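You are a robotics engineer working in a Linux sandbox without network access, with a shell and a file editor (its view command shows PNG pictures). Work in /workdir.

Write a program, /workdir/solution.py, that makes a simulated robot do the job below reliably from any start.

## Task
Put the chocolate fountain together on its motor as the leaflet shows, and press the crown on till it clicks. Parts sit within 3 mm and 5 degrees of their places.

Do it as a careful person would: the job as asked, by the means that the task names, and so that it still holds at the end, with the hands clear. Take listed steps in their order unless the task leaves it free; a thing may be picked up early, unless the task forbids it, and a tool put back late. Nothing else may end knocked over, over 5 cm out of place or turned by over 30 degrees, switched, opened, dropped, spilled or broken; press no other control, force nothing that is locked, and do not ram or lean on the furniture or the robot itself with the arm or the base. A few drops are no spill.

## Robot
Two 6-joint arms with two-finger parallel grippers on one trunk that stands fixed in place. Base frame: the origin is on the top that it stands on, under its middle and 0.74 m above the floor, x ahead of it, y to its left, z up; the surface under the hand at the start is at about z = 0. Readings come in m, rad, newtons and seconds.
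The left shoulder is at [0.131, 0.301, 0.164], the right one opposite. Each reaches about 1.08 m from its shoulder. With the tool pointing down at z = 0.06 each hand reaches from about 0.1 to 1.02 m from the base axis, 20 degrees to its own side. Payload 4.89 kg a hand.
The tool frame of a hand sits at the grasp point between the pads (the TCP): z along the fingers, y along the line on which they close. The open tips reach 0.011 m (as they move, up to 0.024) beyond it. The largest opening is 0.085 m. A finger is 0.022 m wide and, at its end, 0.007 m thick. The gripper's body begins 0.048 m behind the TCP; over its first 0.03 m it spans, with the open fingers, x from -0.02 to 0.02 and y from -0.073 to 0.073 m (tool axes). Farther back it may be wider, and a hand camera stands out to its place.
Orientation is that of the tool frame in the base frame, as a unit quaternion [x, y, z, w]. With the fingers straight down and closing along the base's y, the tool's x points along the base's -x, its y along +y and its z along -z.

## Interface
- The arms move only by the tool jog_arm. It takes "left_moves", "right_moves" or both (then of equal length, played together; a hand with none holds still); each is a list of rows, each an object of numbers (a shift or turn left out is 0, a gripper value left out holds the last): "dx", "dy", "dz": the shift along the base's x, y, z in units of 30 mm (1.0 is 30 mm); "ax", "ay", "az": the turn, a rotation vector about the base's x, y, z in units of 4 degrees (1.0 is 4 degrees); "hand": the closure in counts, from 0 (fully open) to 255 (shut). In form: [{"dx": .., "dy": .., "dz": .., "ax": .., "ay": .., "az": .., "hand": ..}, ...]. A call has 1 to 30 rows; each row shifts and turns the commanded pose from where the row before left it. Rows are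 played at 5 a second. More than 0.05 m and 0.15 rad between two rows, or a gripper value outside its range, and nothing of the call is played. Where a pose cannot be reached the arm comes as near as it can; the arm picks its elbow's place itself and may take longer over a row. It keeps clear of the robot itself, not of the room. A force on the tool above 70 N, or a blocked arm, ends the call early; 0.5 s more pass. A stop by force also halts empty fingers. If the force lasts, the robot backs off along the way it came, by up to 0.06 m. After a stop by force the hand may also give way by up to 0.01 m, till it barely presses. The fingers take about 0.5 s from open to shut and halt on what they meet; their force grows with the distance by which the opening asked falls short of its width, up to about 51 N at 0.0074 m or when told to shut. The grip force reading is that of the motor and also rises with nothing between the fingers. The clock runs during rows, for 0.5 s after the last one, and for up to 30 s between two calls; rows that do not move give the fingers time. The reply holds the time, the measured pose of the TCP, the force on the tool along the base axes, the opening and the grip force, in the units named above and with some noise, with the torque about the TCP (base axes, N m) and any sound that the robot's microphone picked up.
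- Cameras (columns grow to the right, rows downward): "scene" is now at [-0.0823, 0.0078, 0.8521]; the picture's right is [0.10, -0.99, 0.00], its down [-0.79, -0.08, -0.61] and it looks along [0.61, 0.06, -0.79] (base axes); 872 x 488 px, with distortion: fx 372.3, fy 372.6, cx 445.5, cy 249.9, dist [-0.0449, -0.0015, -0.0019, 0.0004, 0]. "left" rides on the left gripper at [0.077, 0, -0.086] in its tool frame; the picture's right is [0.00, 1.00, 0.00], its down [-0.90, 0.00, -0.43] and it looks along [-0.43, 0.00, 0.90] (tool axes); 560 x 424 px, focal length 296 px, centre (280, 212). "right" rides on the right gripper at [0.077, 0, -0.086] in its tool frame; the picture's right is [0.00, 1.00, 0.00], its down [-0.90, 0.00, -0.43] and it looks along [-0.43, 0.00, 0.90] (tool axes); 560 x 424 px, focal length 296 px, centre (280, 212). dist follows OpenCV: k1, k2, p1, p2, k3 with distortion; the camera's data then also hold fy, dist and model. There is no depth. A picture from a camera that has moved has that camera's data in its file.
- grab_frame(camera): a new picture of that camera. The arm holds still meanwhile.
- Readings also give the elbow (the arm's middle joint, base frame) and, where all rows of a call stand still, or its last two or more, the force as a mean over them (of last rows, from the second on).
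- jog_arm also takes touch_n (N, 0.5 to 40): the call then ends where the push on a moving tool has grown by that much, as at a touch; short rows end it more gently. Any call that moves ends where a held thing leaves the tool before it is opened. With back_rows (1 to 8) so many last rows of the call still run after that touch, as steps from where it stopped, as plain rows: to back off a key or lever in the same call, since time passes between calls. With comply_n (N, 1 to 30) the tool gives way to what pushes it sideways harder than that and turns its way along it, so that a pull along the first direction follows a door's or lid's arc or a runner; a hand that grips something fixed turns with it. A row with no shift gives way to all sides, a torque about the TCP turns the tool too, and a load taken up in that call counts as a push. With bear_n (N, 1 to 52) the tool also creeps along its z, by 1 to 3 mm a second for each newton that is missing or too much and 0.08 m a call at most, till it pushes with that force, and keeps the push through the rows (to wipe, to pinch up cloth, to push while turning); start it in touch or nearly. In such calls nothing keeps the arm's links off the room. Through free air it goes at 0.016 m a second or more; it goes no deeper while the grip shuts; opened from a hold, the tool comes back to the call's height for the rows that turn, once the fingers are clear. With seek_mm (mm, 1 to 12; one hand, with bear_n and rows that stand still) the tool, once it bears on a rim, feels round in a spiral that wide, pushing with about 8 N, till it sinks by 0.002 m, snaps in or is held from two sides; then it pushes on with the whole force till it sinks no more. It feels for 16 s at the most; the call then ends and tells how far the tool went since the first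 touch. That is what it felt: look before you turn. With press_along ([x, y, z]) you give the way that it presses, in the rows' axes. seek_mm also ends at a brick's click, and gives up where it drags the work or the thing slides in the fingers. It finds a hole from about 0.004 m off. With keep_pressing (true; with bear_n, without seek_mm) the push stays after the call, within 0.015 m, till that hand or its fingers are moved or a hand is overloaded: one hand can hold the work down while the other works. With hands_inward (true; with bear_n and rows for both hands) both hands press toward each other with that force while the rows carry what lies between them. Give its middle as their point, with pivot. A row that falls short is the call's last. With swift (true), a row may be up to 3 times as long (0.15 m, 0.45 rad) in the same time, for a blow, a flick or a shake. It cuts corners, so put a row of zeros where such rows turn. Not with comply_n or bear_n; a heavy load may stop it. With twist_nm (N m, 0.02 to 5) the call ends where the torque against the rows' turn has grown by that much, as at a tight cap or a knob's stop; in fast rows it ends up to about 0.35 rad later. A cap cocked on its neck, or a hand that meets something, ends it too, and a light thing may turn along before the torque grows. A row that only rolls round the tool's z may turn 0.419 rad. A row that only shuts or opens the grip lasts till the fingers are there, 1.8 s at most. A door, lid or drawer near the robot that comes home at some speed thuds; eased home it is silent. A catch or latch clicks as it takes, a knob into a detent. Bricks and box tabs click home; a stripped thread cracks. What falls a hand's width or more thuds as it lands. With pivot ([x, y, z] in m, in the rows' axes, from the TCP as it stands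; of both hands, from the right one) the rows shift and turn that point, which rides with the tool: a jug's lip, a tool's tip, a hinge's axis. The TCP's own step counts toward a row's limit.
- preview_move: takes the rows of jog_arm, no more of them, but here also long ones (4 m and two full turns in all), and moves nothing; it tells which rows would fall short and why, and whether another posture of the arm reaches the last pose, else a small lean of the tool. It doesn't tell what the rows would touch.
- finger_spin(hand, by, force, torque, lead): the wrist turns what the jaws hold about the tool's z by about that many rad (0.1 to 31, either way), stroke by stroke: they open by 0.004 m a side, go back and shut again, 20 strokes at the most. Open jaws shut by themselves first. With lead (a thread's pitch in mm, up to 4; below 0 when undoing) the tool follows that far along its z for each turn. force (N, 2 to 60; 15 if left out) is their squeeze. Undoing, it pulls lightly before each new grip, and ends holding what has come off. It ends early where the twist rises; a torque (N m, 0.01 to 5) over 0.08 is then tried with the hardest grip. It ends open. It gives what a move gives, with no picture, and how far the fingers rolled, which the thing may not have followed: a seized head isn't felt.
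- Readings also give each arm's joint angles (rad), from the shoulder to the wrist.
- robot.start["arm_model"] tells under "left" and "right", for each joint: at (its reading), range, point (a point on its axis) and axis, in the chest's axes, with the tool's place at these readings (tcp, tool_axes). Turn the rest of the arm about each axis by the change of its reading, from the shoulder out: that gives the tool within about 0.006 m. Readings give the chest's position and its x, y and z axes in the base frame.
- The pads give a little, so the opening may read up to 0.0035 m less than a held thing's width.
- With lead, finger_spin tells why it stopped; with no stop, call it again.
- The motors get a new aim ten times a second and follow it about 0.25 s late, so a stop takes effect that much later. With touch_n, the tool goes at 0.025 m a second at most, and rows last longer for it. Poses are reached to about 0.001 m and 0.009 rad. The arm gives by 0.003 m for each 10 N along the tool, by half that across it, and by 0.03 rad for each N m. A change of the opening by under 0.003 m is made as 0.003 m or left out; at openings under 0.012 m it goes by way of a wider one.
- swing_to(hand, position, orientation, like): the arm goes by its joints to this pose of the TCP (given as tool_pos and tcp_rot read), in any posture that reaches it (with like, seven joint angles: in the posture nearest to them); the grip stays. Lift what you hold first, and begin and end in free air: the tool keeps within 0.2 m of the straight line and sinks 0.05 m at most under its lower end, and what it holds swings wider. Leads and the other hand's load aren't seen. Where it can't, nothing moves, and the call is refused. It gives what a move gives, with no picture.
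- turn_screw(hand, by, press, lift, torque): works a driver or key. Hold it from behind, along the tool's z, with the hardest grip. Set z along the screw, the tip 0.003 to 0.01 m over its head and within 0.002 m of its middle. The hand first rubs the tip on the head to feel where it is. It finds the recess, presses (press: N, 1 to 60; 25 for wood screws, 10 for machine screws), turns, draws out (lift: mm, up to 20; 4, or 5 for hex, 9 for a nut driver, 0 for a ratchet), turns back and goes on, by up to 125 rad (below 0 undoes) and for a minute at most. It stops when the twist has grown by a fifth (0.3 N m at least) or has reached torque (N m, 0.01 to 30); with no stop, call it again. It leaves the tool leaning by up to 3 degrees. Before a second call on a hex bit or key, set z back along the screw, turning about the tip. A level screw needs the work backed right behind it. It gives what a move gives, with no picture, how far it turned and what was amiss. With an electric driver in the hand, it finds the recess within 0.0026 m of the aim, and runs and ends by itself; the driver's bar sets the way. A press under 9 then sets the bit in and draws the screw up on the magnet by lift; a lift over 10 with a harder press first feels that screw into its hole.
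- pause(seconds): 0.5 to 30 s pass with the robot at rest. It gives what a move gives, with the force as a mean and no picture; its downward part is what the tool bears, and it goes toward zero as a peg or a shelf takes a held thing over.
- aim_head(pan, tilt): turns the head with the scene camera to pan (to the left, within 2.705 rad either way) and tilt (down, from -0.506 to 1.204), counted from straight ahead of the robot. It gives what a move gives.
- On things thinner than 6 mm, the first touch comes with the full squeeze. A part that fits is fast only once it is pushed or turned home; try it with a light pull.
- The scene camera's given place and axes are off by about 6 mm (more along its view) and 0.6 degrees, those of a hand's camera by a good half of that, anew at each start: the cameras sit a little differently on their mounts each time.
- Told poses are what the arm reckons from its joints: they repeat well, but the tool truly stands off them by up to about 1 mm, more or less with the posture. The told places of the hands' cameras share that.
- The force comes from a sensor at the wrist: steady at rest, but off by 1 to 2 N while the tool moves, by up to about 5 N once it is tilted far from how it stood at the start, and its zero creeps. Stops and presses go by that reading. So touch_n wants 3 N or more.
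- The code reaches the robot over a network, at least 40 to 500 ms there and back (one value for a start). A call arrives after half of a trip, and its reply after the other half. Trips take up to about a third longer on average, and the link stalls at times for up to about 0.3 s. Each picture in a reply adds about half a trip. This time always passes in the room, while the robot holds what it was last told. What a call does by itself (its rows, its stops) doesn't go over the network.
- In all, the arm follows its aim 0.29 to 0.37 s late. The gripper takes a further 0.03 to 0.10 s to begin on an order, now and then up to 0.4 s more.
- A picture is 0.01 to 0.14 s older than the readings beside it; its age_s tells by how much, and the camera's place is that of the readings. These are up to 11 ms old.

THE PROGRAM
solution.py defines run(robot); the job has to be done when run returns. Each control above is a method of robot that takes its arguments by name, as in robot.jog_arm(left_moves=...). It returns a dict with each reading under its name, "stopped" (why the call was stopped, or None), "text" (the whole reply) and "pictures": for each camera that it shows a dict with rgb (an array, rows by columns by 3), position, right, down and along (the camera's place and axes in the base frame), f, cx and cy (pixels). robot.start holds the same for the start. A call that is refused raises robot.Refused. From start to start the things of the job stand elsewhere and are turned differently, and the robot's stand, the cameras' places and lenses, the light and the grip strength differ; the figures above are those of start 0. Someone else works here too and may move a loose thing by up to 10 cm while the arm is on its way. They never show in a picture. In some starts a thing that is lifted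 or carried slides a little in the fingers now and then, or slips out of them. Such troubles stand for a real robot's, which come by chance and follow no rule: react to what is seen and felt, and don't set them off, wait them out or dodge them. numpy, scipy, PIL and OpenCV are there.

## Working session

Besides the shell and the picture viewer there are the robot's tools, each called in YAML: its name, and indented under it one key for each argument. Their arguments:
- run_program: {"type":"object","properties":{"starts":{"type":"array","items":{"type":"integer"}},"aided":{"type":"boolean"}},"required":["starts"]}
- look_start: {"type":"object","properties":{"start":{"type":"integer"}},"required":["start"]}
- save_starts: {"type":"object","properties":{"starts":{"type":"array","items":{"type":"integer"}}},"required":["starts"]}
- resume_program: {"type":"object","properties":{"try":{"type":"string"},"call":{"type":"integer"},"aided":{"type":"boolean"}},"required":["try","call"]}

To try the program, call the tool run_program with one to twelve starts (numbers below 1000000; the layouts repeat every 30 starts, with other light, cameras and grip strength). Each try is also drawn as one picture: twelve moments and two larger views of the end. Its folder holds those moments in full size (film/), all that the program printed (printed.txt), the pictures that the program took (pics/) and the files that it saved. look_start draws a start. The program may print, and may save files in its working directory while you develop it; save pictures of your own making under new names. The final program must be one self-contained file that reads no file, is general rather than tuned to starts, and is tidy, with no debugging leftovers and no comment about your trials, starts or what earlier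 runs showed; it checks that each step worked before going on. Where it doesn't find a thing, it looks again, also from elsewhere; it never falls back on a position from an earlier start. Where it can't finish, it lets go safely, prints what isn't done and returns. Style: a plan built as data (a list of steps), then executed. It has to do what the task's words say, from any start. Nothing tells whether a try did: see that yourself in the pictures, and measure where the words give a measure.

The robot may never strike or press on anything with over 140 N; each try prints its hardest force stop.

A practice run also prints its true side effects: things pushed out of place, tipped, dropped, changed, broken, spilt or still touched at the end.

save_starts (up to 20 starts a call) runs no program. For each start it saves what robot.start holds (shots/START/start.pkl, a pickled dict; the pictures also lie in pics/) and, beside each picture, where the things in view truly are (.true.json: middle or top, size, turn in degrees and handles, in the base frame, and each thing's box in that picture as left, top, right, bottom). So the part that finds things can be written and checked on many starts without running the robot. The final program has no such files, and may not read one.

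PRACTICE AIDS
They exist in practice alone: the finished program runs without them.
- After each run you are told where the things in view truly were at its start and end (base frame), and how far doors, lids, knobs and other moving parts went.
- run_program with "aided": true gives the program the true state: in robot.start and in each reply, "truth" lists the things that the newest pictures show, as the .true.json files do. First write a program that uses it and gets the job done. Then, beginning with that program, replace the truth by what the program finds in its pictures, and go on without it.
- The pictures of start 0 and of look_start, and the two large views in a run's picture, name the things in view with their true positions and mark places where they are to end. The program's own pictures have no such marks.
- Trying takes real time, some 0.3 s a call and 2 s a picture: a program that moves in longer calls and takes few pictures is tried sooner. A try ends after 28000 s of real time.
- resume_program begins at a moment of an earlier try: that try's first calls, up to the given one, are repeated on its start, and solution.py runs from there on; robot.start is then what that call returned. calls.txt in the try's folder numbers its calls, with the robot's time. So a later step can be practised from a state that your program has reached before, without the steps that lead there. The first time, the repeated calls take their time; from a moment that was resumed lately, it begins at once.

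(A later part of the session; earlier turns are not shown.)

```bash
cd /workdir; sed -n 44,98p src/2_arms.py; cat src/3_sight.py
```

```text
def hand_balls(width):
    """Balls (x, y, z, radius) that cover the gripper and its camera, in the tool frame."""
    y, tip = width / 2, finger_tip(width)
    half = np.array([(0.006, y + 0.004, tip - 0.005, 0.006), (-0.006, y + 0.004, tip - 0.005, 0.006),
                     (0, y + 0.006, tip - 0.022, 0.013), (0, y + 0.012, tip - 0.042, 0.016),
                     (0, y / 2 + 0.03, -0.055, 0.022), (0, 0.022, -0.075, 0.028)])
    body = [(0, 0, -0.11, 0.04), (0.082, 0, -0.097, 0.021), (0.058, 0, -0.115, 0.018), (-0.04, 0, -0.1, 0.023)]
    return np.vstack([np.stack([half, half * [1, -1, 1, 1]], 1).reshape(-1, 4), body])


def arm_model(side, position, axes):
    """The joint angles for a tool pose, and balls (centres, radii) that cover the arm's links."""
    mirror = np.array([1, -1 if side == "left" else 1, 1])
    x, z = axes[..., 0] * mirror, axes[..., 2] * mirror
    hand = position * mirror - 0.242 * z - SHOULDER
    pan = np.arctan2(hand[..., 1], hand[..., 0]) - np.arcsin(0.134 / np.hypot(hand[..., 0], hand[..., 1]).clip(0.134))
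    ahead = around(1, 0, pan)
    inward = np.cross(UP, ahead)
    link = unit(np.cross(z, inward))
    wrist = hand - 0.1 * link - 0.134 * inward
    bend = np.arccos(np.clip((dot(wrist, wrist) - 0.425 ** 2 - 0.392 ** 2) / (2 * 0.425 * 0.392), -1, 1))
    lift = np.arctan2(dot(wrist, ahead), wrist[..., 2]) - np.arctan2(0.392 * np.sin(bend), 0.425 + 0.392 * np.cos(bend))
    elbow = 0.425 * (ahead * np.sin(lift)[..., None] + UP * np.cos(lift)[..., None])
    joints = np.stack([pan, lift, bend, lift + bend + np.pi / 2 - np.arctan2(dot(link, ahead), link[..., 2]),
                       np.arccos(np.clip(dot(z, inward), -1, 1)),
                       np.arctan2(-dot(x, np.cross(z, link)), -dot(x, link))], -1)
    links = [(0 * ahead - 0.14 * UP, 0 * ahead - 0.04 * UP, 0.08, 3), (0 * ahead, 0.13 * inward, 0.064, 5),
             (0.138 * inward, elbow + 0.138 * inward, 0.057, 12),
             (elbow + 0.15 * inward, elbow + 0.02 * inward, 0.064, 4), (elbow, wrist, 0.048, 11),
             (wrist - 0.01 * inward, wrist + 0.15 * inward, 0.048, 5),
             (hand - 0.1 * link, hand + 0.015 * link, 0.048, 4), (hand - 0.02 * z, hand + 0.1 * z, 0.044, 4)]
    centres = np.concatenate([np.linspace(start, end, count, axis=-2) for start, end, _, count in links], -2)
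    radii = np.concatenate([np.full(count, radius) for _, _, radius, count in links])
    return joints, (centres + SHOULDER) * mirror, radii


def ball_gap(centres, radii, other_centres, other_radii):
    squares = (dot(centres, centres)[..., None] + dot(other_centres, other_centres)[..., None, :]
               - 2 * centres @ np.swapaxes(other_centres, -1, -2))
    return (np.sqrt(squares.clip(0)) - radii[:, None] - other_radii).min((-1, -2))


def path_between(start, end, step, angle=0.12):
    """Closely spaced poses along a straight piece, with both its ends."""
    count = max(np.linalg.norm((end - start)[:3]) / step, np.linalg.norm((end - start)[3:]) / angle, 1)
    return np.linspace(start, end, int(np.ceil(count - 1e-6)) + 1)


def way_lengths(way):
    """How far each corner lies along a way, with turns counted as short shifts."""
    return np.append(0, np.cumsum(np.linalg.norm(np.diff(way, axis=0) * [1, 1, 1, 0.1, 0.1, 0.1], axis=1)))


def plain_ways(start, goal):
# ---------------------------------------------------------------------------------------------
# Sight

CAMERAS = ("left", "right", "scene")
DIRECTIONS = 8  # how many directions of edges are told apart in a search
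BOX_NORMALS = np.vstack([np.eye(3), -np.eye(3)])
REACHES = (4, 3, 2, 1.4, 1, 0.8)  # how many pixels off an edge is looked for, from round to round
WOBBLE = [0.4 * MM] * 3 + [0.001] * 3  # how far a camera may be off anew in each picture


class View:
    """A picture, with its camera and whatever of the robot stood in its way."""

    def __init__(self, cell, camera, picture):
        self.cell, self.camera = cell, camera
        self.told_origin = np.array(picture["position"])
        self.told_axes = Rotation.from_matrix(np.stack([picture[k] for k in ("right", "down", "along")], 1)).as_matrix()
        self.focal = np.array([picture["f"], picture.get("fy", picture["f"])])
        self.centre = np.array([picture["cx"], picture["cy"]]) - 0.5
        self.distortion = picture.get("dist", np.zeros(5))
        self.wobble = np.zeros(6)
        image = cv2.GaussianBlur(np.sqrt(np.float32(picture["rgb"]) + 12), (0, 0), 0.6)
        self.size = np.array(image.shape[1::-1])
        self.slopes = [cv2.Sobel(image, cv2.CV_32F, 1 - i, i, scale=1 / 8) for i in (0, 1)]
        self.grain = 0.1 + 1.5 * np.percentile(np.linalg.norm(self.slopes[0], axis=2), 25)
        self.glare = cv2.erode(np.uint8(np.min(picture["rgb"], 2) >= 248), np.ones((3, 3)))
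        self.hand, self.balls, self.maps = None, [], {}
        for arm in cell.arms:
            _, centres, radii = arm.balls(arm.pose)
            if arm.side == camera:
                self.hand = arm.position, arm.axes, arm.width
                centres, radii = centres[INNER_BALLS], radii[INNER_BALLS]
            self.balls.append((centres, radii))

    def place(self):
        """The camera's origin and axes, corrected for its mount and for this picture's own error."""
        error = self.cell.mounts[self.camera] + self.wobble
        return self.told_origin + self.told_axes @ error[:3], self.told_axes @ turn(error[3:])

    def project(self, points):
        origin, axes = self.place()
        local = (points - origin) @ axes
        flat = (local[..., :2] / local[..., 2:].clip(0.01)).clip(-1.6, 1.6)
        if self.hand is None:
            (k1, k2, p1, p2, k3), x, y = self.distortion, flat[..., 0], flat[..., 1]
            square = x * x + y * y
            scale = 1 + square * (k1 + square * (k2 + square * k3)) + 2 * (p1 * y + p2 * x)
            flat = np.stack([x * scale + p2 * square, y * scale + p1 * square], -1)
        return self.centre + self.focal * flat

    def rates(self, points):
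        """How fast the points move in the picture as they shift along x, y and z."""
        return (self.project(points + 0.1 * MM * np.eye(3)[:, None]) - self.project(points)) / (0.1 * MM)

    def shows(self, points, others=()):
        """Which points lie in the picture, with neither the robot nor one of the others before them."""
        eye, pixels = self.place()[0], self.project(points)
        seen = ((pixels > 3) & (pixels < self.size - 4)).all(-1)
        for centres, radii in self.balls:
            seen[seen] = ~behind_balls(points[seen], eye, centres, radii + 0.003)
        if self.hand is not None:
            position, axes, width = self.hand
            y, tip, local = width / 2, finger_tip(width), (points - position) @ axes
            local[:, 1] = np.abs(local[:, 1])
            for high, low in (((0.0125, y + 0.01, tip + 0.001), (-0.0125, y - 0.001, -0.06)),
                              ((0.021, y + 0.028, tip - 0.027), (-0.021, y - 0.001, -0.06)),
                              ((0.022, 0.075, -0.046), (-0.022, -0.01, -0.09))):
                seen &= ~behind_block(local, CAMERA, BOX_NORMALS, np.append(high, np.negative(low)))
        for other in others:
            middle, reach = other.point(other.height / 2)[None], np.hypot(other.radius, other.height / 2)
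            near = seen & behind_balls(points, eye, middle, reach, -reach)
            if near.any():
                seen[near] = ~other.hides(points[near], eye)
        return seen

    def outline(self, thing, others=(), spacing=3):
        """A thing's visible edge points, some pixels apart, and the edges' normals in the picture."""
        eye = self.place()[0]
        distance = np.linalg.norm(thing.point(thing.height / 2) - eye)
        points, tangents = thing.edges(eye, spacing * distance / self.focal[0])
        seen = self.shows(points, [other for other in others if other.name != thing.name])
        points, tangents = points[seen], tangents[seen]
        along = self.project(points + 0.1 * MM * tangents) - self.project(points)
        return points, unit(along[:, ::-1] * [1, -1])

    def strength(self, slope_x, slope_y, normal):
        """How clearly, from 0 to 1, colour slopes make an edge with this normal."""
        across = np.linalg.norm(slope_x * normal[0] + slope_y * normal[1], axis=-1)
        along = np.linalg.norm(slope_x * normal[1] - slope_y * normal[0], axis=-1)
        clear = (across - 1.5 * along).clip(0)
        return clear / (clear + self.grain), across

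    def nearest_edges(self, points, normals, reach):
        """How far, in pixels along its normal, the best edge near each point lies, and how clear it is."""
        steps = np.arange(-2 * reach - 1, 2 * reach + 1.1, 0.5)
        grid = np.float32(self.project(points)[:, None] + steps[:, None] * normals[:, None])
        slopes = (cv2.remap(slope, grid, None, cv2.INTER_CUBIC) for slope in self.slopes)
        clear, across = self.strength(*slopes, normals.T[..., None, None])
        before, here, after = across[:, :-2], across[:, 1:-1], across[:, 2:]
        offsets = steps[1:-1] + (0.25 * (after - before) / (2 * here - before - after).clip(1e-6)).clip(-0.5, 0.5)
        merit = clear[:, 1:-1] * (here >= before) * (here > after) * np.exp(-0.5 * (offsets / reach) ** 2)
        best = np.arange(len(points)), merit.argmax(1)
        return offsets[best], merit[best]

    def match(self, thing, others):
        """The summed clearness of a thing's edge points and their number, in which those in glare count little."""
        points, normals = self.outline(thing, others)
        if not len(points):
            return 0, 0
        column, row = np.int32(self.project(points) + 0.5).T
        return self.nearest_edges(points, normals, 0.8)[1].sum(), round(np.sum(1 - 0.8 * self.glare[row, column]))

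    def edge_maps(self, blur):
        """For each direction, how much clearer an edge is close to each pixel than round about."""
        if blur not in self.maps:
            maps = []
            for angle in np.arange(DIRECTIONS) * np.pi / DIRECTIONS:
                clear = self.strength(*self.slopes, np.float32([np.cos(angle), np.sin(angle)]))[0]
                close, about = (cv2.GaussianBlur(clear, (0, 0), spread) for spread in (blur, 6 * blur))
                maps.append(np.pad((close - 0.6 * about)[1:-1, 1:-1], 1))
            self.maps[blur] = np.array(maps)
        return self.maps[blur]

    def sweep(self, thing, others, shifts, spacing=4):
        """The evidence for the thing at each of these small shifts, and the weight that it carries."""
        points, normals = self.outline(thing, others, spacing)
        if len(points) < 8:
            return np.zeros(len(shifts)), 0
        chosen = np.linspace(0, len(points) - 1, min(len(points), 120)).astype(int)
        direction = np.round(np.arctan2(normals[chosen, 1], normals[chosen, 0]) / np.pi * DIRECTIONS).astype(int)
        pixels, rates = self.project(points[chosen]), self.rates(points[chosen])
        column, row = (np.int32(shifts @ rates[..., i] + pixels[:, i] + 0.5).clip(0, self.size[i] - 1) for i in (0, 1))
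        return self.edge_maps(thing.blur)[direction % DIRECTIONS, row, column].mean(1), len(points)


def fit(cell, views, things, least, reaches=REACHES):
    """Shift and turn the things until their edges lie on those in the views; tells how well they do.

    The cell keeps one covariance for all things and camera mounts, so each picture also sharpens what
    is known of the cameras. If the match is not above the least one asked for, all is left as it was.
    """
    known, others = len(cell.doubt), cell.things()
    places, mounts, wobbles = [(t.foot, t.axes) for t in others], dict(cell.mounts), [v.wobble for v in views]
    prior = np.diag(np.append(np.zeros(known), np.tile(WOBBLE, len(views)) ** -2.0))
    prior[:known, :known] = np.linalg.inv(cell.doubt)

    def apply(change):
        for thing, (foot, axes) in zip(others, places):
            own = change[cell.slot(thing.name)]
            thing.foot, thing.axes = foot + own[:3], turn(own[3:]) @ axes
        cell.mounts = {camera: mount + change[cell.slot(camera)] for camera, mount in mounts.items()}
        for view, wobble, own in zip(views, wobbles, change[known:].reshape(-1, 6)):
            view.wobble = wobble + own

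    moved = np.zeros(len(prior))
    for reach in reaches:
        normal, pull = prior.copy(), -prior @ moved
        for number, view in enumerate(views):
            eye, axes = view.place()
            for thing in things:
                points, normals = view.outline(thing, others)
                if len(points) < 8:
                    continue
                offsets, merit = view.nearest_edges(points, normals, reach)
                weights = (merit / (0.3 + 0.2 * reach)) ** 2 * min(1, 40 / len(points))
                rate = dot(view.rates(points), normals).T
                camera = -np.hstack([rate @ axes, np.cross(points - eye, rate) @ axes])
                jacobian = np.hstack([rate, np.cross(points - thing.foot, rate), camera, camera])
                slots = np.hstack([cell.slot(thing.name), cell.slot(view.camera), known + 6 * number + np.arange(6)])
                normal[np.ix_(slots, slots)] += jacobian.T @ (weights[:, None] * jacobian)
                pull[slots] += jacobian.T @ (weights * offsets)
        moved += np.linalg.solve(normal, pull)
        apply(moved)
    match = cell.match(things, views)[0]
    if match > least:
        cell.doubt = np.linalg.inv(normal)[:known, :known]
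    else:
        apply(0 * moved)
    return match
```

```bash
cd /workdir; cat src/4_cell.py
```

```text
# ---------------------------------------------------------------------------------------------
# What is known of the table, and how it is kept up to date

STANDING = [0.01, 0.01, 0.2 * MM, 0.001, 0.001, 0.001]  # spreads of a place: x, y, z and the turns about them
LYING = [0.01, 0.01, 0.5 * MM, 0.005, 0.005, 0.1]
ANYHOW = [0.004, 0.004, 0.003, 0.05, 0.05, 0.05]
PROPPED = [0.005, 0.005, 0.004, 0.1, 0.1, 0.1]
SEATED = [0.7 * MM, 0.7 * MM, 0.3 * MM, 0.002, 0.002, 0.002]
NUDGED = [0.2 * MM, 0.2 * MM, 0.05 * MM, 0.0003, 0.0003, 0.0003]
HAND_MOUNT = [0.003, 0.003, 0.005] + [0.005] * 3
HEAD_MOUNT = [0.006, 0.006, 0.012] + [0.01] * 3
HELD = [1 * MM, 0.2 * MM, 0.5 * MM, 0.005, 0.02, 0.005]  # across the pads, between them, along the part
SLID = [4 * MM, 0.3 * MM, 4 * MM, 0.005, 0.08, 0.005]


def grid(reach, step, first=(1, 0, 0), second=(0, 1, 0)):
    """Shifts that fill a square, spanned by two directions."""
    a, b = np.meshgrid(*[np.arange(-round(reach / step), round(reach / step) + 1) * step] * 2, indexing="ij")
    return a.reshape(-1, 1) * first + b.reshape(-1, 1) * second


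def lying(part, support, step=0.012):
    """The ways (axes, height of the foot, spreads) in which a part can lie on its side, its ends a step apart."""
    rests = []
    for start, end in zip(part.hull, np.roll(part.hull, -1, 0)):
        outward, upward = unit((end - start)[::-1] * [1, -1])
        beyond = ((0, part.balance) - (start + end) / 2) @ (-upward, outward)
        if outward > 0.5 and abs(beyond) < np.linalg.norm(end - start) / 2 + 0.003:
            tipped, height = turn([0, np.arccos(-upward), 0]), support + start @ (outward, upward)
            rests += [(turn(heading * UP) @ tipped, height, LYING)
                      for heading in np.arange(0, 2 * np.pi, step / max(part.height, 0.06))]
    return rests


def propped(part, stack):
    """The ways (foot, axes) in which a part can rest on or against the stack, were that at x = y = 0, on its +x side.

    The part is raised, at all tilts and distances, till it is free of the board and the stack's section;
    it can rest so if it then bears on them all round its centre of mass.
    """
    solid = np.zeros((600, 400), np.uint8)  # by height and radius, in mm
    solid[:round(BOARD / MM)] = 1
    for thing in stack:
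        cv2.fillPoly(solid, [np.int32(np.round((thing.outline + (0, thing.foot[2])) / MM))], 1)
    clearance, heights = cv2.distanceTransform(1 - solid, cv2.DIST_L2, 3), np.arange(len(solid))[:, None]
    rise = np.minimum.accumulate(np.where(solid, len(solid), heights)[::-1])[::-1] - heights
    skin, rests = part.skin(-part.balance * UP, np.eye(3), 0.008), []
    step, distances = 0.022 / max(part.height, 2 * part.radius), np.arange(0.03, 0.18, 0.006)
    for tilt in np.arange(step / 2, np.pi, step):
        for axes in turn(np.arange(0, 2 * np.pi, step / np.sin(tilt))[:, None] * UP) @ turn([0, tilt, 0]):
            x, y, z = (skin @ axes.T).T
            column = np.int32(np.hypot(distances[:, None] + x, y) / MM)
            row = np.tile(np.int32((z - z.min() + BOARD) / MM), (len(distances), 1))
            for _ in range(8):
                row += rise[row, column].max(1, keepdims=True)
            bears = clearance[row, column] < 4
            reach = np.where(bears[..., None], (skin @ axes.T) @ around(1, 0, HEADINGS[::4]).T, -1).max(1)
            for index in np.flatnonzero((reach.min(1) > -0.005) & (bears & (row > 15)).any(1))[::2]:
                rests.append((np.array([distances[index], 0, row[index].min() * MM - z.min()])
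                              - part.balance * axes[:, 2], axes))
    return rests


class Cell:
    """The robot's state and the believed places of all things, with their uncertainty."""

    def __init__(self, robot):
        self.robot, self.state, self.sounds = robot, robot.start, []
        self.arms = [Arm(self, side) for side in SIDES]
        self.parts = {name: (Auger if name == "auger" else Part)(name) for name in OUTLINES}
        self.leaflet = Leaflet("leaflet")
        self.stack, self.finished = [self.parts["motor"]], False
        self.names = [*CAMERAS, "leaflet", *self.parts]
        self.mounts = {camera: np.zeros(6) for camera in CAMERAS}
        self.doubt = np.diag(np.square(HAND_MOUNT * 2 + HEAD_MOUNT + STANDING * (len(self.parts) + 1)))

    def things(self):
        return [thing for thing in (self.leaflet, *self.parts.values()) if thing.foot is not None]

    def obstacles(self):
        """The known things, and any lost parts of the stack where they were last."""
        lost = [part for part in self.stack if part.foot is None and part.last_place]
        return self.things() + [part.at(*part.last_place) for part in lost]

    def homes(self):
        """Where on the board the parts stood when they were first seen."""
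        return np.array([part.first_foot for part in self.parts.values() if part.first_foot is not None])

    def named(self, name):
        return self.parts.get(name, self.leaflet)

    def rough(self):
        """Whether too few things are known yet to tell how the cameras sit."""
        return len(self.things()) < 2

    def lose(self, thing):
        thing.last_place, thing.foot = (thing.foot, thing.axes), None

    def unstack(self, thing):
        """A part of the stack was found anew by itself: it and those after it have to be seen seated again."""
        if thing in self.stack:
            del self.stack[max(self.stack.index(thing), 1):]

    def still_there(self, things, views):
        """Fit things at their believed places; each miss asks less next time, in case they only show badly."""
        seen = fit(self, views, things, things[0].least) > things[0].least
        if not seen:
            things[0].least = max(0.85 * things[0].least, 0.2)
        return seen

    def note(self, reply):
        if "left_tool_pos" in reply:
            self.state = reply
        if reply.get("heard"):
            self.sounds.append(str(reply["heard"]))
        for arm in self.arms:
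            arm.carry_load()
        return reply

    def view(self, camera):
        return View(self, camera, self.note(self.robot.grab_frame(camera=camera))["pictures"][camera])

    def slot(self, name):
        return 6 * self.names.index(name) + np.arange(6)

    def unsettle(self, thing, spreads, axes=np.eye(3), pivot=None):
        """Start the doubt about a thing's place afresh: spreads along some axes, turning about a pivot."""
        slot, frame = self.slot(thing.name), np.kron(np.eye(2), axes)
        if pivot is not None:
            frame[:3, 3:] = np.cross(axes.T, thing.foot - pivot).T
        self.doubt[slot] = self.doubt[:, slot] = 0
        self.doubt[np.ix_(slot, slot)] = frame * np.square(spreads) @ frame.T
        if isinstance(thing, Auger):
            self.doubt[np.ix_(slot[3:], slot[3:])] += 0.1 * np.outer(thing.axis, thing.axis)

    def match(self, things, views):
        """How well things show at their believed places, and by how many points."""
        merit, count = np.sum([view.match(thing, self.things()) for view in views for thing in things], 0)
        return merit / (count + 10), int(count)

    def evidence(self, things, views, shifts, slack=0):
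        """The evidence of all views for things at each shift; on a grid they may disagree by some steps."""
        total, weight = np.zeros(len(shifts)), 60
        for view in views:
            for thing in things:
                scores, count = view.sweep(thing, self.things(), shifts)
                if slack:
                    side, spread = round(len(shifts) ** 0.5), 1 + 2 * slack * (3 if view.hand is None else 1)
                    scores = cv2.dilate(np.float32(scores).reshape(side, side), np.ones((spread, spread))).ravel()
                total, weight = total + count * scores, weight + count
        return total / weight

    def snap(self, thing, views, guesses, shifts):
        """Put the thing at the best of the guesses (foot, axes), each tried at all the shifts."""
        scores = np.array([self.evidence([thing.at(*guess)], views, shifts) for guess in guesses])
        guess, shift = np.unravel_index((scores - 0.5 * np.linalg.norm(shifts, axis=1)).argmax(), scores.shape)
        thing.foot, thing.axes = guesses[guess][0] + shifts[shift], guesses[guess][1]

    def spun(self, thing):
        """Guesses for a thing at its place, turned about its own axis and, if it lies, a little about its middle."""
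        middle, swings = thing.point(thing.height / 2), (-3, -1.5, 0, 1.5, 3) if abs(thing.axis[2]) < 0.5 else [0]
        return [(middle + swing @ (thing.foot - middle), swing @ thing.axes @ turn(spin * DEG * UP))
                for swing in turn(np.outer(swings, DEG * UP)) for spin in thing.spins]

    def scan(self, thing, views, rests, area):
        """The most likely guesses (foot, axes, spreads) for a thing that rests somewhere in the area."""
        tile = 0.07 if len(rests) < 3 else 0.14
        shifts, found = grid(tile / 2 + 0.004, 0.003), []
        for x in np.arange(area[0, 0] + tile / 2, area[1, 0] + tile / 2, tile):
            for y in np.arange(area[0, 1] + tile / 2, area[1, 1] + tile / 2, tile):
                middles = shifts + (x, y, 0.03)
                free = np.all([other.gap(middles) > 0.004 for other in self.things()], 0)
                useful = [view for view in views if view.shows(middles[::37]).any()]
                best = []
                for axes, height, spreads in rests if useful else ():
                    twin = thing.over(np.array([x, y]), axes, height)
                    scores = self.evidence([twin], useful, shifts, self.rough()) * free
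                    best.append((scores.max(), twin.foot + shifts[scores.argmax()], axes, spreads))
                found += sorted(best, key=lambda guess: -guess[0])[:3]
        return [guess[1:] for guess in sorted(found, key=lambda guess: -guess[0])[:6]]

    def scan_stack(self, part, views):
        """The most likely guesses for a part that has fallen on the stack or against it."""
        rests, found = propped(part, self.stack), []
        shifts = np.array([(x, y, 0) for x in np.arange(-9, 10, 3) for y in np.arange(-33, 34, 3)]) * MM
        for spin in turn(HEADINGS[::3, None] * UP):
            centre, best = self.stack[0].foot * [1, 1, 0], []
            probes = centre + around(0.11, np.array([[0.02], [0.06], [0.11]]), np.linspace(-0.5, 0.5, 5)) @ spin.T
            useful = sorted((view for view in views if view.hand),
                            key=lambda view: -view.shows(probes.reshape(-1, 3), self.stack).sum())[:2]
            for foot, axes in rests:
                twin = part.at(centre + spin @ foot, spin @ axes)
                scores = self.evidence([twin], useful, shifts @ spin.T)
                best.append((scores.max(), twin.foot + spin @ shifts[scores.argmax()], twin.axes, PROPPED))
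            found += sorted(best, key=lambda guess: -guess[0])[:4]
        return [guess[1:] for guess in sorted(found, key=lambda guess: -guess[0])[:12]]

    def choose(self, thing, views, guesses, least):
        """Fit the thing from each guess and keep the best, if it is good enough; tells whether it was."""
        reaches = (6, 5) * self.rough() + REACHES
        close = [view for view in views if view.hand and thing is not self.leaflet]

        def best_of(options):
            tried = [(0, None, np.eye(3), None)]
            for thing.foot, thing.axes, spreads in options:
                self.snap(thing, views, self.spun(thing), grid(0.009 if spreads[0] > MM else 0, 1.5 * MM))
                self.unsettle(thing, spreads)
                if self.match([thing], close if thing.last_place and close else views)[1] > 80:
                    match = fit(self, views, [thing], 1, reaches) + 0.03 * (spreads[2] < MM)
                    tried.append((match, thing.foot, thing.axes, spreads))
            return max(tried, key=lambda option: option[0])

        match, thing.foot, thing.axes, spreads = best_of(guesses)
        if isinstance(thing, Auger) and match > 0.8 * least and spreads is not SEATED:
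            match, thing.foot, thing.axes, spreads = best_of([(*place, spreads) for place in thing.look_alikes()])
        if match > least:
            self.unsettle(thing, spreads)
            fit(self, views, [thing], 0, reaches)
            thing.first_foot = thing.foot if thing.first_foot is None else thing.first_foot
        else:
            thing.foot = None
        return match > least

    def refit(self, views):
        """Fit the cameras and all things anew and together, so that no early mistake stays."""
        slots = np.arange(6 * len(CAMERAS))
        self.doubt[slots, slots] += np.square(HAND_MOUNT * 2 + HEAD_MOUNT)
        slots = np.array([self.slot(thing.name)[:2] for thing in self.things()])
        self.doubt[slots, slots] += 0.005 ** 2
        fit(self, views, self.things(), 0, (5, 4) + REACHES)

    def realign(self, things, views, reach):
        """Shift things that stand together to where they show clearly better; tells whether they do so anywhere."""
        feet, shifts = [thing.foot for thing in things], grid(0.012, MM)
        best, shift = 1.25 * self.evidence(things, views, grid(MM, MM)).max(), np.zeros(3)
        for middle in grid(reach, 0.024):
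            for thing, foot in zip(things, feet):
                thing.foot = foot + middle
            scores = self.evidence(things, views, shifts)
            if scores.max() > best:
                best, shift = scores.max(), middle + shifts[scores.argmax()]
        for thing, foot in zip(things, feet):
            thing.foot = foot + shift
        return shift.any()

    def confirm(self, things, views, drift=1.5 * MM, reach=0.024):
        """Bring the places of things that stand together up to date; if they aren't there, they are lost."""
        match, count = self.match(things, views)
        if count < 40:
            return
        if match < 0.55 and count > 150 and self.realign(things, views, reach):
            drift = 3 * MM
        slots = np.array([self.slot(thing.name) for thing in things])
        for common, spread in zip(slots.T, (drift, drift, drift / 5)):
            self.doubt[np.ix_(common, common)] += spread ** 2
        self.doubt[slots, slots] += np.square(NUDGED)
        if not self.still_there(things, views):
            for thing in things:
                self.lose(thing)
            raise Trouble(f"the {things[0].name} is not where it was")

    def survey(self, views):
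        """Give up the places of the loose things that the views do not show where they should."""
        for thing in self.things():
            if thing not in self.stack and all(arm.load is not thing for arm in self.arms):
                match, count = self.match([thing], views)
                if count > 70 and match < 0.2:
                    self.lose(thing)

    def confirm_load(self, arm, view):
        """See how the part lies in the fingers, where it may have slid or swung; tells whether it shows."""
        part, closing = arm.load, arm.axes[:, 1]
        pivot = arm.position + arm.axes[:, 2] * (finger_tip(arm.width) - PAD)
        across = unit(np.cross(closing, part.axis))
        frame = np.column_stack([across, closing, np.cross(across, closing)])
        swings = [turn(angle * DEG * closing) for angle in range(-42, 43, 3)]
        guesses = [(pivot + swing @ (part.foot - pivot), swing @ part.axes) for swing in swings]
        tried = []
        for spreads, bonus in ((HELD, 0.04), (SLID, 0)):
            if spreads is SLID:
                self.snap(part, [view], guesses, grid(0.018, MM, frame[:, 0], frame[:, 2]))
                self.snap(part, [view], self.spun(part), np.zeros((1, 3)))
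            self.unsettle(part, spreads, frame, pivot)
            tried.append((fit(self, [view], [part], 1) + bonus, part.foot, part.axes, spreads))
        _, part.foot, part.axes, spreads = max(tried, key=lambda option: option[0])
        self.unsettle(part, spreads, frame, pivot)
        seen = self.still_there([part], [view])
        if seen:
            arm.attach(part, arm.hold.width)
        arm.carry_load()
        return seen
```

```bash
cd /workdir; cat src/5_handling.py
```

```text
# ---------------------------------------------------------------------------------------------
# Taking parts and setting them down

TOO_TIGHT = -0.006


@dataclass
class Access:
    """The poses from all round in which an arm could hold a part at some place, and the room at each."""
    arm: Arm
    hold: Hold
    poses: np.ndarray
    room: np.ndarray

    @property
    def rolls(self):
        return self.arm.balls(self.poses)[0][:, 5]

    def handiest(self):
        """The roomy pose that takes the least turning of the wrist from now."""
        turning = np.abs(self.rolls - self.arm.balls(self.arm.pose)[0][5])
        return self.poses[(self.room.clip(None, 0.025) - 0.002 * turning).argmax()]


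def holds(places, pitches, depth=PAD / MM):
    """Holds at some (height, width) on a part, with the hand at some pitches and the part this deep in the fingers."""
    return [Hold((finger_tip(width * MM) - depth * MM) * UP - height * MM * axes[2], axes.T, width * MM)
            for height, width in places for axes in (pitched(0, pitch * DEG) for pitch in pitches)]


def rim_holds(name):
    """Holds that pinch the thin wall of a tier at its rim, with the camera on either side."""
    rim, inner = np.insert(np.array(OUTLINES[name][1:3]) * MM, 0, 0, axis=1)
    along = unit(inner - rim)
    tools = [np.column_stack([across, np.cross(along, across), along]) for across in np.outer([1, -1], [1, 0, 0])]
    return [Hold(finger_tip(0) * UP - (rim + 0.013 * along - [0, 0, MM]) @ tool, tool.T, 3 * MM) for tool in tools]


def surroundings(cell, part):
    """The parts that one stands in, and the shift that takes it clear of these and of any that it leans on."""
    skin = part.skin(part.foot, part.axes, 0.015)
    gaps = {other: other.gap(skin).min() for other in cell.parts.values()
            if other.name != part.name and other.foot is not None}
    close = [other for other, gap in gaps.items() if gap < 0.01]
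    if not close:
        return [], 0.02 * UP
    if any(other in cell.stack for other in close):
        close += [other for other in gaps if other in cell.stack and other not in close]
    inside = np.array([gaps[other] < -0.004 for other in close])
    away = unit((part.point(part.balance) - close[0].point(close[0].balance)) * [1, 1, 0])
    for slant in (0, 0.5, 1, 3, 0):
        shifts = np.arange(0.004, 0.3, 0.004)[:, None] * unit(UP + slant * away)
        along = np.array([other.gap(skin + shifts[:, None]).min(1) for other in close])
        if along[~inside].min(initial=0) > -0.005:
            break
    return close * bool(inside.any()), shifts[((along.min(0) > 0.02) & (shifts[:, 2] > 0.018)).argmax()]


def access(arm, hold, part):
    """How a part, at its real place or an imagined one, can be got at with this hold."""
    close, lift = surroundings(arm.cell, part)
    poses = hold.poses(part.foot, part.axes)
    way = [backed_off(poses, distance) for distance in (-0.003, 0.04, 0.08)]
    way += [backed_off(shifted(poses, lift), distance) for distance in (0, 0.07)]
    touching = [part, arm.cell.parts[part.name], *close]
    room = arm.room(np.array(way), hold.width + 0.02, touching=touching, alone=True)
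    for snag in arm.snags:
        apart = np.linalg.norm(np.array(way)[..., :3] - snag[:3], axis=-1)
        apart += 0.07 * np.linalg.norm(pose_axes(poses) - pose_axes(snag), axis=(1, 2))
        room = np.minimum(room, 0.15 * apart - 0.005)
    return Access(arm, hold, poses, room.min(0))


def accesses(cell, grips, part):
    return [access(arm, hold, part) for hold in grips for arm in cell.arms]


def best_transfer(takes, puts):
    """Of ways to take a part and to put it, listed alike and the better first: (room, access, take, put)."""
    options = []
    for rank, (take, put) in enumerate(zip(takes, puts)):
        take_room, take_rolls = take.room[:, None], take.rolls[:, None]
        room = np.minimum(take_room, put.room)
        merit = (take_room.clip(None, 0.025) + put.room.clip(None, 0.025) + 3 * room.clip(None, 0.008)
                 - 0.002 * np.abs(take_rolls - put.rolls) - 0.001 * np.abs(take_rolls)
                 - 0.03 * (rank // 2) / max(len(takes), 10) + 0.01 * take.poses[:, 1].mean() * take.arm.outward)
        i, j = np.unravel_index(merit.argmax(), merit.shape)
        options.append((merit[i, j], room[i, j], take, take.poses[i], put.poses[j]))
    return max(options, key=lambda option: option[0])[1:]


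def grasp(arm, hold, part, pose):
    """Go up to a part, looking on the way, take it and lift it."""
    cell = arm.cell
    arm.travel(backed_off(pose, 0.08), pose)
    for distance in (0.035, 0, 0):
        cell.confirm([part], [cell.view(arm.side)])
        goal = backed_off(hold.nearest(part.foot, part.axis, pose), distance)
        if arm.slide(goal, 0.005, touch_n=4) and np.linalg.norm(arm.position - goal[:3]) > 0.003:
            arm.snags.append(goal)
            cell.lose(part)
            raise Trouble(f"the fingers met something on their way to the {part.name}")
    arm.jog([{"hand": 255}, {}])
    if abs(arm.width - hold.width + 0.001) > 0.005:
        arm.open_to(hold.width + 0.025)
        arm.snags.append(goal)
        cell.lose(part)
        raise Trouble(f"the fingers did not close on the {part.name} as planned")
    lift, closing = surroundings(cell, part)[1], arm.axes[:, 1]
    part.foot = part.foot + closing * ((arm.position - hold.nearest(part.foot, part.axis, arm.pose)[:3]) @ closing)
    arm.attach(part, arm.width)
    arm.slide(shifted(arm.pose, lift), 0.01)


def spare_places(cell, part):
    """A part imagined at free places on the board: pairs of how it is let go and how it comes to rest."""
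    others, homes = [thing for thing in cell.things() if thing is not part], cell.homes()
    spots = np.vstack([homes + share * (homes.mean(0) - homes) for share in (0.15, 0.35, 0.6)]) * [1, 1, 0]
    free = np.min([other.gap(spots + 0.03 * UP) for other in others], 0).clip(None, 0.16) - 0.4 * exposure(spots)
    upright, places = (np.eye(3), BOARD), []
    if part.name.endswith("tier"):
        leaning = [(turn(heading * UP) @ turn([0, tilt, 0]), BOARD + part.radius * np.sin(tilt))
                   for heading in HEADINGS[::3] for tilt in (50 * DEG, 63 * DEG)]
        pairs = [(rest, upright) for rest in [upright] + leaning]
    else:
        pairs = [(rest[:2], rest[:2]) for rest in lying(part, BOARD, 0.5 * max(part.height, 0.06))]
        if isinstance(part, Auger):
            places.append([part.at(cell.parts["stand"].point(4 * MM), np.eye(3))] * 2)
        else:
            pairs.append((upright, upright))
    if part.axis[2] < -0.8 and part.height < 0.05:
        pairs.append([(DOWN, BOARD + part.height)] * 2)
    for _ in range(3):
        spot = spots[(free - 0.1 * np.linalg.norm(spots - part.foot, axis=1)).argmax()]
        free[np.linalg.norm(spots - spot, axis=1) < 0.1] = -1
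        for pair in pairs:
            pair = [part.over(spot, axes, height) for axes, height in pair]
            if min(other.gap(part.skin(twin.foot, twin.axes)).min() for other in others for twin in pair) > 0.02:
                places.append(pair)
    return places


def set_down(arm, place):
    """Set the held part down as imagined. Just how it comes to rest has to be seen afterwards."""
    cell, part = arm.cell, arm.load
    pose = access(arm, arm.hold, place).handiest()
    arm.travel(shifted(pose, surroundings(cell, place)[1]), pose)
    cell.confirm_load(arm, cell.view(arm.side))
    for lift, step in ((0.02, 0.005), (-0.012, 0.0015)):
        if arm.slide(arm.hold.nearest(place.foot + lift * UP, place.axis, pose), step, touch_n=4):
            break
    arm.let_go()
    cell.lose(part)
    part.was_set_down = True
```

```bash
cd /workdir; cat src/6_job.py
```

```text
# ---------------------------------------------------------------------------------------------
# The steps. Each tells whether it is done, and is run until it is or its tries are used up.

@dataclass(eq=False)
class Find:
    """Find the things whose places are not known, with more and more effort."""
    names: tuple
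    tries: int = 2

    def __str__(self):
        return "find all things"

    def missing(self, cell):
        return [cell.named(name) for name in self.names if cell.named(name).foot is None]

    def done(self, cell):
        return not self.missing(cell)

    def run(self, cell):
        views = []
        for effort in range(4):
            missing = self.missing(cell)
            if missing[0].last_place and effort < 3:
                middle = cell.stack[0].foot if effort == 2 else None
                spot = missing[0].last_place[0] if middle is None else middle
                views = self.look_about(cell, spot * [1, 1, 0] + 0.03 * UP, 0.32 + 0.08 * effort, 55 * effort)
                self.seek_together(cell, [thing for thing in missing if thing.last_place], views)
                cell.survey(views)
            else:
                views = views[-7:] + (self.look_far(cell, effort) if effort else self.look_round(cell))
            while any([self.seek(cell, thing, views, effort) for thing in self.missing(cell)]):
                pass
            if self.done(cell):
                return
        raise Trouble("not found: " + ", ".join(thing.name for thing in self.missing(cell)))

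    def look_round(self, cell):
        """Pictures from where the cameras are, with the hands turning on the spot."""
        views = [cell.view(camera) for camera in CAMERAS]
        for arm in cell.arms:
            for pose in arm.pose + np.outer([110 * DEG, -110 * DEG], np.eye(6)[3]):
                if arm.room(pose) > 0:
                    arm.follow([arm.pose, pose], 0.03)
                    views.append(cell.view(arm.side))
        return views

    def look_far(self, cell, effort):
        """Pictures of the whole table from other places; the arms go there only if the leaflet is known."""
        views = []
        for arm in cell.arms:
            if not arm.load and cell.leaflet.foot is not None:
                for x, y in ((0.55, 0.35), (0.5, 0.05), (0.25, 0.2)):
                    views.append(arm.look_at(np.array([x, arm.outward * y, 0]), 0.45, arm.outward * effort * 100 * DEG))
                arm.make_way([make_pose(np.array([0.5, 0, 0.3]), DOWN)])
        for pan in (0.2 + 0.15 * effort, -0.2 - 0.15 * effort, 0):
            cell.note(cell.robot.aim_head(pan=pan, tilt=1.0))
            views.append(cell.view("scene"))
        return [view for view in views if view]

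    def look_about(self, cell, target, distance, heading):
        """Pictures of a point from several sides of a heading, given in degrees."""
        views = []
        if cell.leaflet.foot is not None:
            arm = max((arm for arm in cell.arms if not arm.load), key=lambda arm: arm.outward * target[1])
            for aside in (0, 110, -110):
                views.append(arm.look_at(target, distance, (heading + aside) * DEG))
            arm.make_way([make_pose(target + 0.2 * UP, DOWN)])
        return [view for view in views if view] + [cell.view("scene")]

    def seek_together(self, cell, things, views):
        """Look for a stack that was moved as a whole."""
        if len(things) > 1:
            for thing in things:
                thing.foot, thing.axes = thing.last_place
            with suppress(Trouble):
                cell.confirm(things, views, reach=0.12)

    def seek(self, cell, thing, views, effort):
        """Look for a thing in the views; tells whether it was found."""
        for guesses, least in self.guesses(cell, thing, views, effort):
            if cell.choose(thing, views, guesses, least) and self.vouch(cell, thing, least):
                cell.unstack(thing)
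                if not thing.last_place and not cell.rough():
                    cell.refit(views)
                return True
        return False

    def vouch(self, cell, thing, least):
        """Whether a part that was found again also shows in new pictures, aimed at its supposed place."""
        if thing.last_place and thing is not cell.leaflet:
            views = self.look_about(cell, thing.point(thing.height / 2), 0.28, -30)
            if fit(cell, views, [thing], least) <= least:
                thing.foot = None
        return thing.foot is not None

    def guesses(self, cell, thing, views, effort):
        """Sets of guesses at a thing's place, each with the match that it takes to accept one."""
        area, guesses = TABLE, []
        if thing is cell.leaflet:
            rests = [(turn(heading * DEG * UP), 0.0, LYING) for heading in range(0, 360, 5)]
            heads = [view for view in views if view.camera == "scene"]
            yield cell.scan(thing, heads[-3:], rests, area * [0.7, 0.85]), 0.65 - 0.05 * effort
            return
        if isinstance(thing, Auger) and cell.parts["stand"].foot is not None:
            yield [(cell.parts["stand"].point(4 * MM), np.eye(3), SEATED)], STILL_THERE
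        if thing.last_place:
            guesses.append((*thing.last_place, ANYHOW))
            area = thing.last_place[0][:2] + np.array([[-0.14], [0.14]]) * (1 + effort) if effort < 3 else TABLE
        if step := fit_step(thing):
            guesses += step.guesses(cell)
        for support in (BOARD, 0)[:1 + effort]:
            guesses += cell.scan(thing, views, [(np.eye(3), support, STANDING)], area)
            if thing.last_place or effort > 1:
                guesses += cell.scan(thing, views, [(DOWN, support + thing.height, STANDING)], area)[:3]
                guesses += cell.scan(thing, views, lying(thing, support), area)
        least = max(SURE - 0.04 * (effort + isinstance(thing, Auger)), STILL_THERE)
        yield guesses, least
        if step and thing.last_place and all(part.foot is not None for part in cell.stack):
            yield cell.scan_stack(thing, views), least


@dataclass(eq=False)
class Fit:
    """Put a part on its base. Lengths are given in mm and angles in degrees."""
    name: str
    base: str
    seat: float  # the height of the part's foot over that of the base
    gate: float  # how far over its seat the part enters the close fit
    grips: list  # holds for seating the part, the best first
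    spare_grips: list  # holds that are good only for moving it out of an awkward place
    tries: int = 10

    def __str__(self):
        return f"put the {self.name} on the {self.base}"

    def place(self, cell, lift=0.0):
        """The part, imagined on its seat or straight over it."""
        entry = cell.parts[self.base].point((self.seat + self.gate) * MM)
        return cell.parts[self.name].at(entry + (lift - self.gate * MM) * UP, np.eye(3))

    def guesses(self, cell):
        """Where on its base the part could have come to rest."""
        if cell.parts[self.base].foot is None:
            return []
        return [(self.place(cell, lift).foot, np.eye(3), spreads) for lift, spreads in
                [(0, SEATED)] + [(lift, ANYHOW) for lift in np.linspace(0, self.gate + 4, 5) * MM]]

    def seated(self, cell):
        part = cell.parts[self.name]
        miss = part.foot - self.place(cell).foot
        return np.hypot(*miss[:2]) < 4.5 * MM and abs(miss[2]) < 2.5 * MM and part.axis[2] > np.cos(4 * DEG)

    def done(self, cell):
        return cell.parts[self.name] in cell.stack

    def run(self, cell):
        for arm in cell.arms:
            if arm.load and arm.load.name != self.name and not self.seated(cell):
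                return fit_step(arm.load).set_aside(arm)
        arm = next((arm for arm in cell.arms if arm.load is cell.parts[self.name]), None)
        if arm or not self.seated(cell):
            arm = arm or self.take(cell)
            if not (arm.load and self.put(arm)):
                return None
        if not self.seated(cell):
            raise Trouble(f"the {self.name} does not sit in its place")
        cell.stack.append(cell.parts[self.name])
        for arm in cell.arms:
            arm.snags, arm.daring = [], 0

    def take(self, cell):
        """Take the part for seating it or, if it lies wrongly for that, set it down in a better way."""
        part, seat = cell.parts[self.name], self.place(cell)
        takes = accesses(cell, self.grips, part)
        room, way, take, put = best_transfer(takes, accesses(cell, self.grips, seat))
        turning = False
        if room < TOO_TIGHT * part.was_set_down:
            other = self.plan_turning(cell)
            if turning := other[0] > max(room + 0.004, TOO_TIGHT):
                room, way, take, put = other
        if room < TOO_TIGHT:
            for arm in cell.arms:
                arm.daring = min(arm.daring + 0.4, 0.8)
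            raise Trouble(f"the {self.name} cannot be got at")
        arm, over = way.arm, shifted(put, surroundings(cell, seat)[1])
        arm.open_to(way.hold.width + 0.025)
        if not turning:
            arm.travel(backed_off(over, 0.07), take, put)
            cell.confirm(cell.stack[:], [cell.view(arm.side)])
        grasp(arm, way.hold, part, take)
        if turning:
            self.set_aside(arm)
        return arm

    def plan_turning(self, cell):
        """A transfer that stands the part up at a free place or, failing that, any way to take it."""
        part, grips = cell.parts[self.name], self.spare_grips + self.grips
        takes = accesses(cell, grips, part)
        for place, _ in spare_places(cell, part):
            if place.axis[2] > 0.99 and (transfer := best_transfer(takes, accesses(cell, grips, place)))[0] > 0:
                return transfer
        return best_transfer(takes, takes)

    def set_aside(self, arm):
        """Set the held part down on the board, so that it can be taken well from there."""
        cell, options = arm.cell, []
        seats = accesses(cell, self.grips, self.place(cell))
        for place, rest in spare_places(cell, arm.load):
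            room = min(access(arm, arm.hold, place).room.max(), 0.008)
            if room > TOO_TIGHT:
                onward = np.clip(best_transfer(accesses(cell, self.grips, rest), seats)[0], -0.015, 0.008)
                options.append((room + onward + 0.004 * place.axis[2] + 0.002 * place.axis @ arm.load.axis, place))
        if not options:
            raise Trouble(f"there is no place to set the {self.name} down")
        set_down(arm, max(options, key=lambda option: option[0])[1])

    def put(self, arm):
        """Seat the held part and let go, or else set it aside; tells whether it was seated."""
        cell, part = arm.cell, arm.load
        way, rise = access(arm, arm.hold, self.place(cell)), surroundings(cell, self.place(cell))[1]
        if way.room.max() > TOO_TIGHT:
            pose = way.handiest()
            arm.travel(shifted(pose, rise), pose)
            if self.lower(arm, pose):
                arm.let_go()
                part.foot, part.axes = self.place(cell).foot, turn_between(part.axis, UP) @ part.axes
                cell.unsettle(part, SEATED)
                views = [cell.view(arm.side), cell.view("scene")]
                cell.confirm([*cell.stack, part], views)
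                cell.confirm([part], views[:1], drift=0)
                cell.survey(views)
                return True
            arm.slide(shifted(arm.pose, (self.place(cell).foot + rise - part.foot) * UP), 0.008)
        print(f"The {self.name} does not go down to its seat as it is held; it is set aside and taken anew.")
        self.set_aside(arm)
        return False

    def lower(self, arm, pose):
        """Bring the part down by sight and touch, feeling about where it catches; tells whether it sits."""
        cell, part = arm.cell, arm.load
        ready, leeway = (self.gate + 6) * MM, np.clip(self.gate / 6, 2.3, 7) * MM
        views = [cell.view(arm.side), cell.view("scene")]
        cell.confirm([cell.leaflet], views[1:])

        def height():
            return (part.foot - self.place(cell).foot)[2]

        def descend(*stages):
            return any(arm.slide(shifted(arm.pose, (lift - height()) * UP), step, touch_n=4) for lift, step in stages)

        for offset in OFFSETS:
            if not cell.confirm_load(arm, views[0]):
                return False
            cell.confirm(cell.stack[:], views, drift=0.5 * MM)
            arm.slide(arm.hold.nearest(self.place(cell, height()).foot + offset, UP, pose), 0.004, touch_n=6)
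            for _ in range(4):
                miss = (self.place(cell).foot + offset - part.foot) * [1, 1, 0]
                if np.linalg.norm(miss) < 0.35 * MM or arm.slide(shifted(arm.pose, miss), touch_n=6):
                    break
            if height() > ready + 0.004:
                touched = descend((ready, 0.005))
            else:
                touched = descend((ready - 0.012, 0.001), (leeway + 0.003, 0.004), (-leeway - 0.003, 0.0012))
            if touched and height() < leeway:
                return True
            if touched or height() < 0:
                arm.slide(shifted(arm.pose, max(ready - height(), 0.005) * UP), 0.008)
            views = [cell.view(arm.side)]
        return False


@dataclass(eq=False)
class Press:
    """Press on a part's rim with both finger tips, this many mm apart, until it clicks."""
    name: str
    width: float
    most_force: float
    tries: int = 4

    def __str__(self):
        return f"press the {self.name} on till it clicks"

    def done(self, cell):
        return any("snap" in sound or "click" in sound for sound in cell.sounds)

    def run(self, cell):
        part = cell.parts[self.name]
        hold, = holds([(part.height / MM, self.width)], [0], depth=0)
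        way = max((access(arm, hold, part) for arm in cell.arms),
                  key=lambda way: min(way.room.max(), 0.01) - 0.02 * np.linalg.norm(way.arm.position - part.foot))
        arm, pose = way.arm, way.handiest()
        arm.travel(backed_off(pose, 0.04))
        cell.confirm(cell.stack[:], [cell.view(arm.side)])
        arm.open_to(hold.width)
        pose = hold.nearest(part.foot, UP, pose)
        for _ in range(2):
            arm.slide(backed_off(pose, 0.008))
        resting, force, depth = arm.reading("force")[2], 0, 0
        touched = arm.slide(backed_off(pose, -0.005), 0.0015, touch_n=4)
        while touched and not self.done(cell) and force < self.most_force and depth < 0.035:
            arm.jog([{"dz": -0.04}] * 2)
            force, depth = abs(arm.reading("force")[2] - resting), depth + 0.0024
        arm.jog([{"dz": depth / 0.03 / 4}] * 4)
        arm.slide(backed_off(pose, 0.05))
        if not self.done(cell):
            raise Trouble(f"the {self.name} did not click")


@dataclass(eq=False)
class Leave:
    """Look the whole stack over and take the hands away."""
    tries: int = 4

    def __str__(self):
        return "look the fountain over and take the hands clear"

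    def done(self, cell):
        return cell.finished

    def run(self, cell):
        middle = cell.stack[0].point(0.16)
        arm = min(cell.arms, key=lambda arm: np.linalg.norm(arm.position - middle))
        view = arm.look_at(middle, 0.28, arm.pose[3], -20 * DEG)
        for arm in cell.arms:
            arm.make_way([make_pose(middle + 0.15 * UP, DOWN)])
        views = [view or cell.view(arm.side), cell.view("scene")]
        cell.confirm(cell.stack[:], views)
        cell.confirm(cell.stack[-1:], views, drift=0)
        cell.finished = True


OFFSETS = [np.zeros(3)] * 4 + [around(radius * MM, 0, angle * DEG) for radius, first in ((1, 0), (2, 45))
                               for angle in range(first, 360, 90)]
CROSSWISE = (90, -90, 65, -65, 115, -115)  # pitches of the hand for a part that lies

PLAN = [
    Find(("motor", "basin", "stand", "large tier", "medium tier", "small tier", "tower", "crown", "auger", "leaflet")),
    Fit("basin", "motor", seat=56, gate=12, grips=holds([(26, 54)], (0, -15, 15)), spare_grips=[]),
    Fit("tower", "basin", seat=14, gate=22, grips=holds([(132, 28)], (-25, -15, 0, -40, -52)),
        spare_grips=holds([(132, 28), (69, 38), (20, 43)], CROSSWISE) + holds([(140, 28), (12, 43)], (90, -90), 2)),
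    Fit("auger", "tower", seat=0, gate=150, grips=holds([(165, 12)], (-30, -45, 30, 45)) + holds([(160, 12)], [-45], 0),
        spare_grips=holds([(160, 12), (85, 18), (28, 18)], CROSSWISE, 4)),
    Fit("large tier", "tower", seat=37, gate=30, grips=holds([(38, 48)], [60]),
        spare_grips=holds([(34, 48)], (0, 30, -30)) + rim_holds("large tier")),
    Fit("medium tier", "tower", seat=67, gate=30, grips=holds([(38, 43)], [60]),
        spare_grips=holds([(34, 43)], (0, 30, -30)) + rim_holds("medium tier")),
    Fit("small tier", "tower", seat=95, gate=37, grips=holds([(38, 38)], [60]),
        spare_grips=holds([(34, 38)], (0, 30, -30)) + rim_holds("small tier")),
    Fit("crown", "tower", seat=139, gate=12, grips=holds([(22, 48)], (0, 20, -20, 45, -45, 65)),
        spare_grips=holds([(8, 38)], (130, -130, 160, -160), 2) + holds([(22, 48)], CROSSWISE)),
    Press("crown", width=38, most_force=55),
    Leave(),
]


def fit_step(part):
    return next((step for step in PLAN if isinstance(step, Fit) and step.name == part.name), None)


def recover(cell):
    """After trouble, get the hands up and clear; what is still held stays in the fingers."""
    for arm in cell.arms:
        if arm.dropped():
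            cell.lose(arm.load)
            arm.let_go()
        elif not arm.load and arm.position[2] < 0.3:
            arm.retreat(backed_off(arm.pose, 0.07))
        if arm.position[2] < 0.29:
            arm.retreat(shifted(arm.pose, min(0.3 - arm.position[2], 0.2) * UP))


def run(robot):
    cell, failed = Cell(robot), []
    while (step := next((step for step in PLAN if not step.done(cell)), None)) and failed.count(step) < step.tries:
        try:
            step.run(cell)
        except (Trouble, robot.Refused) as trouble:
            print(f"Trouble in the step '{step}': {trouble}")
            with suppress(Trouble, robot.Refused):
                recover(cell)
        failed += [] if step.done(cell) else [step]
    if step is None:
        print("The fountain is together and its crown has clicked.")
        return
    print("Not done:", "; ".join(str(step) for step in PLAN if not step.done(cell)))
    with suppress(Trouble, robot.Refused):
        for arm in cell.arms:
            if arm.load:
                fit_step(arm.load).set_aside(arm)
        recover(cell)
```

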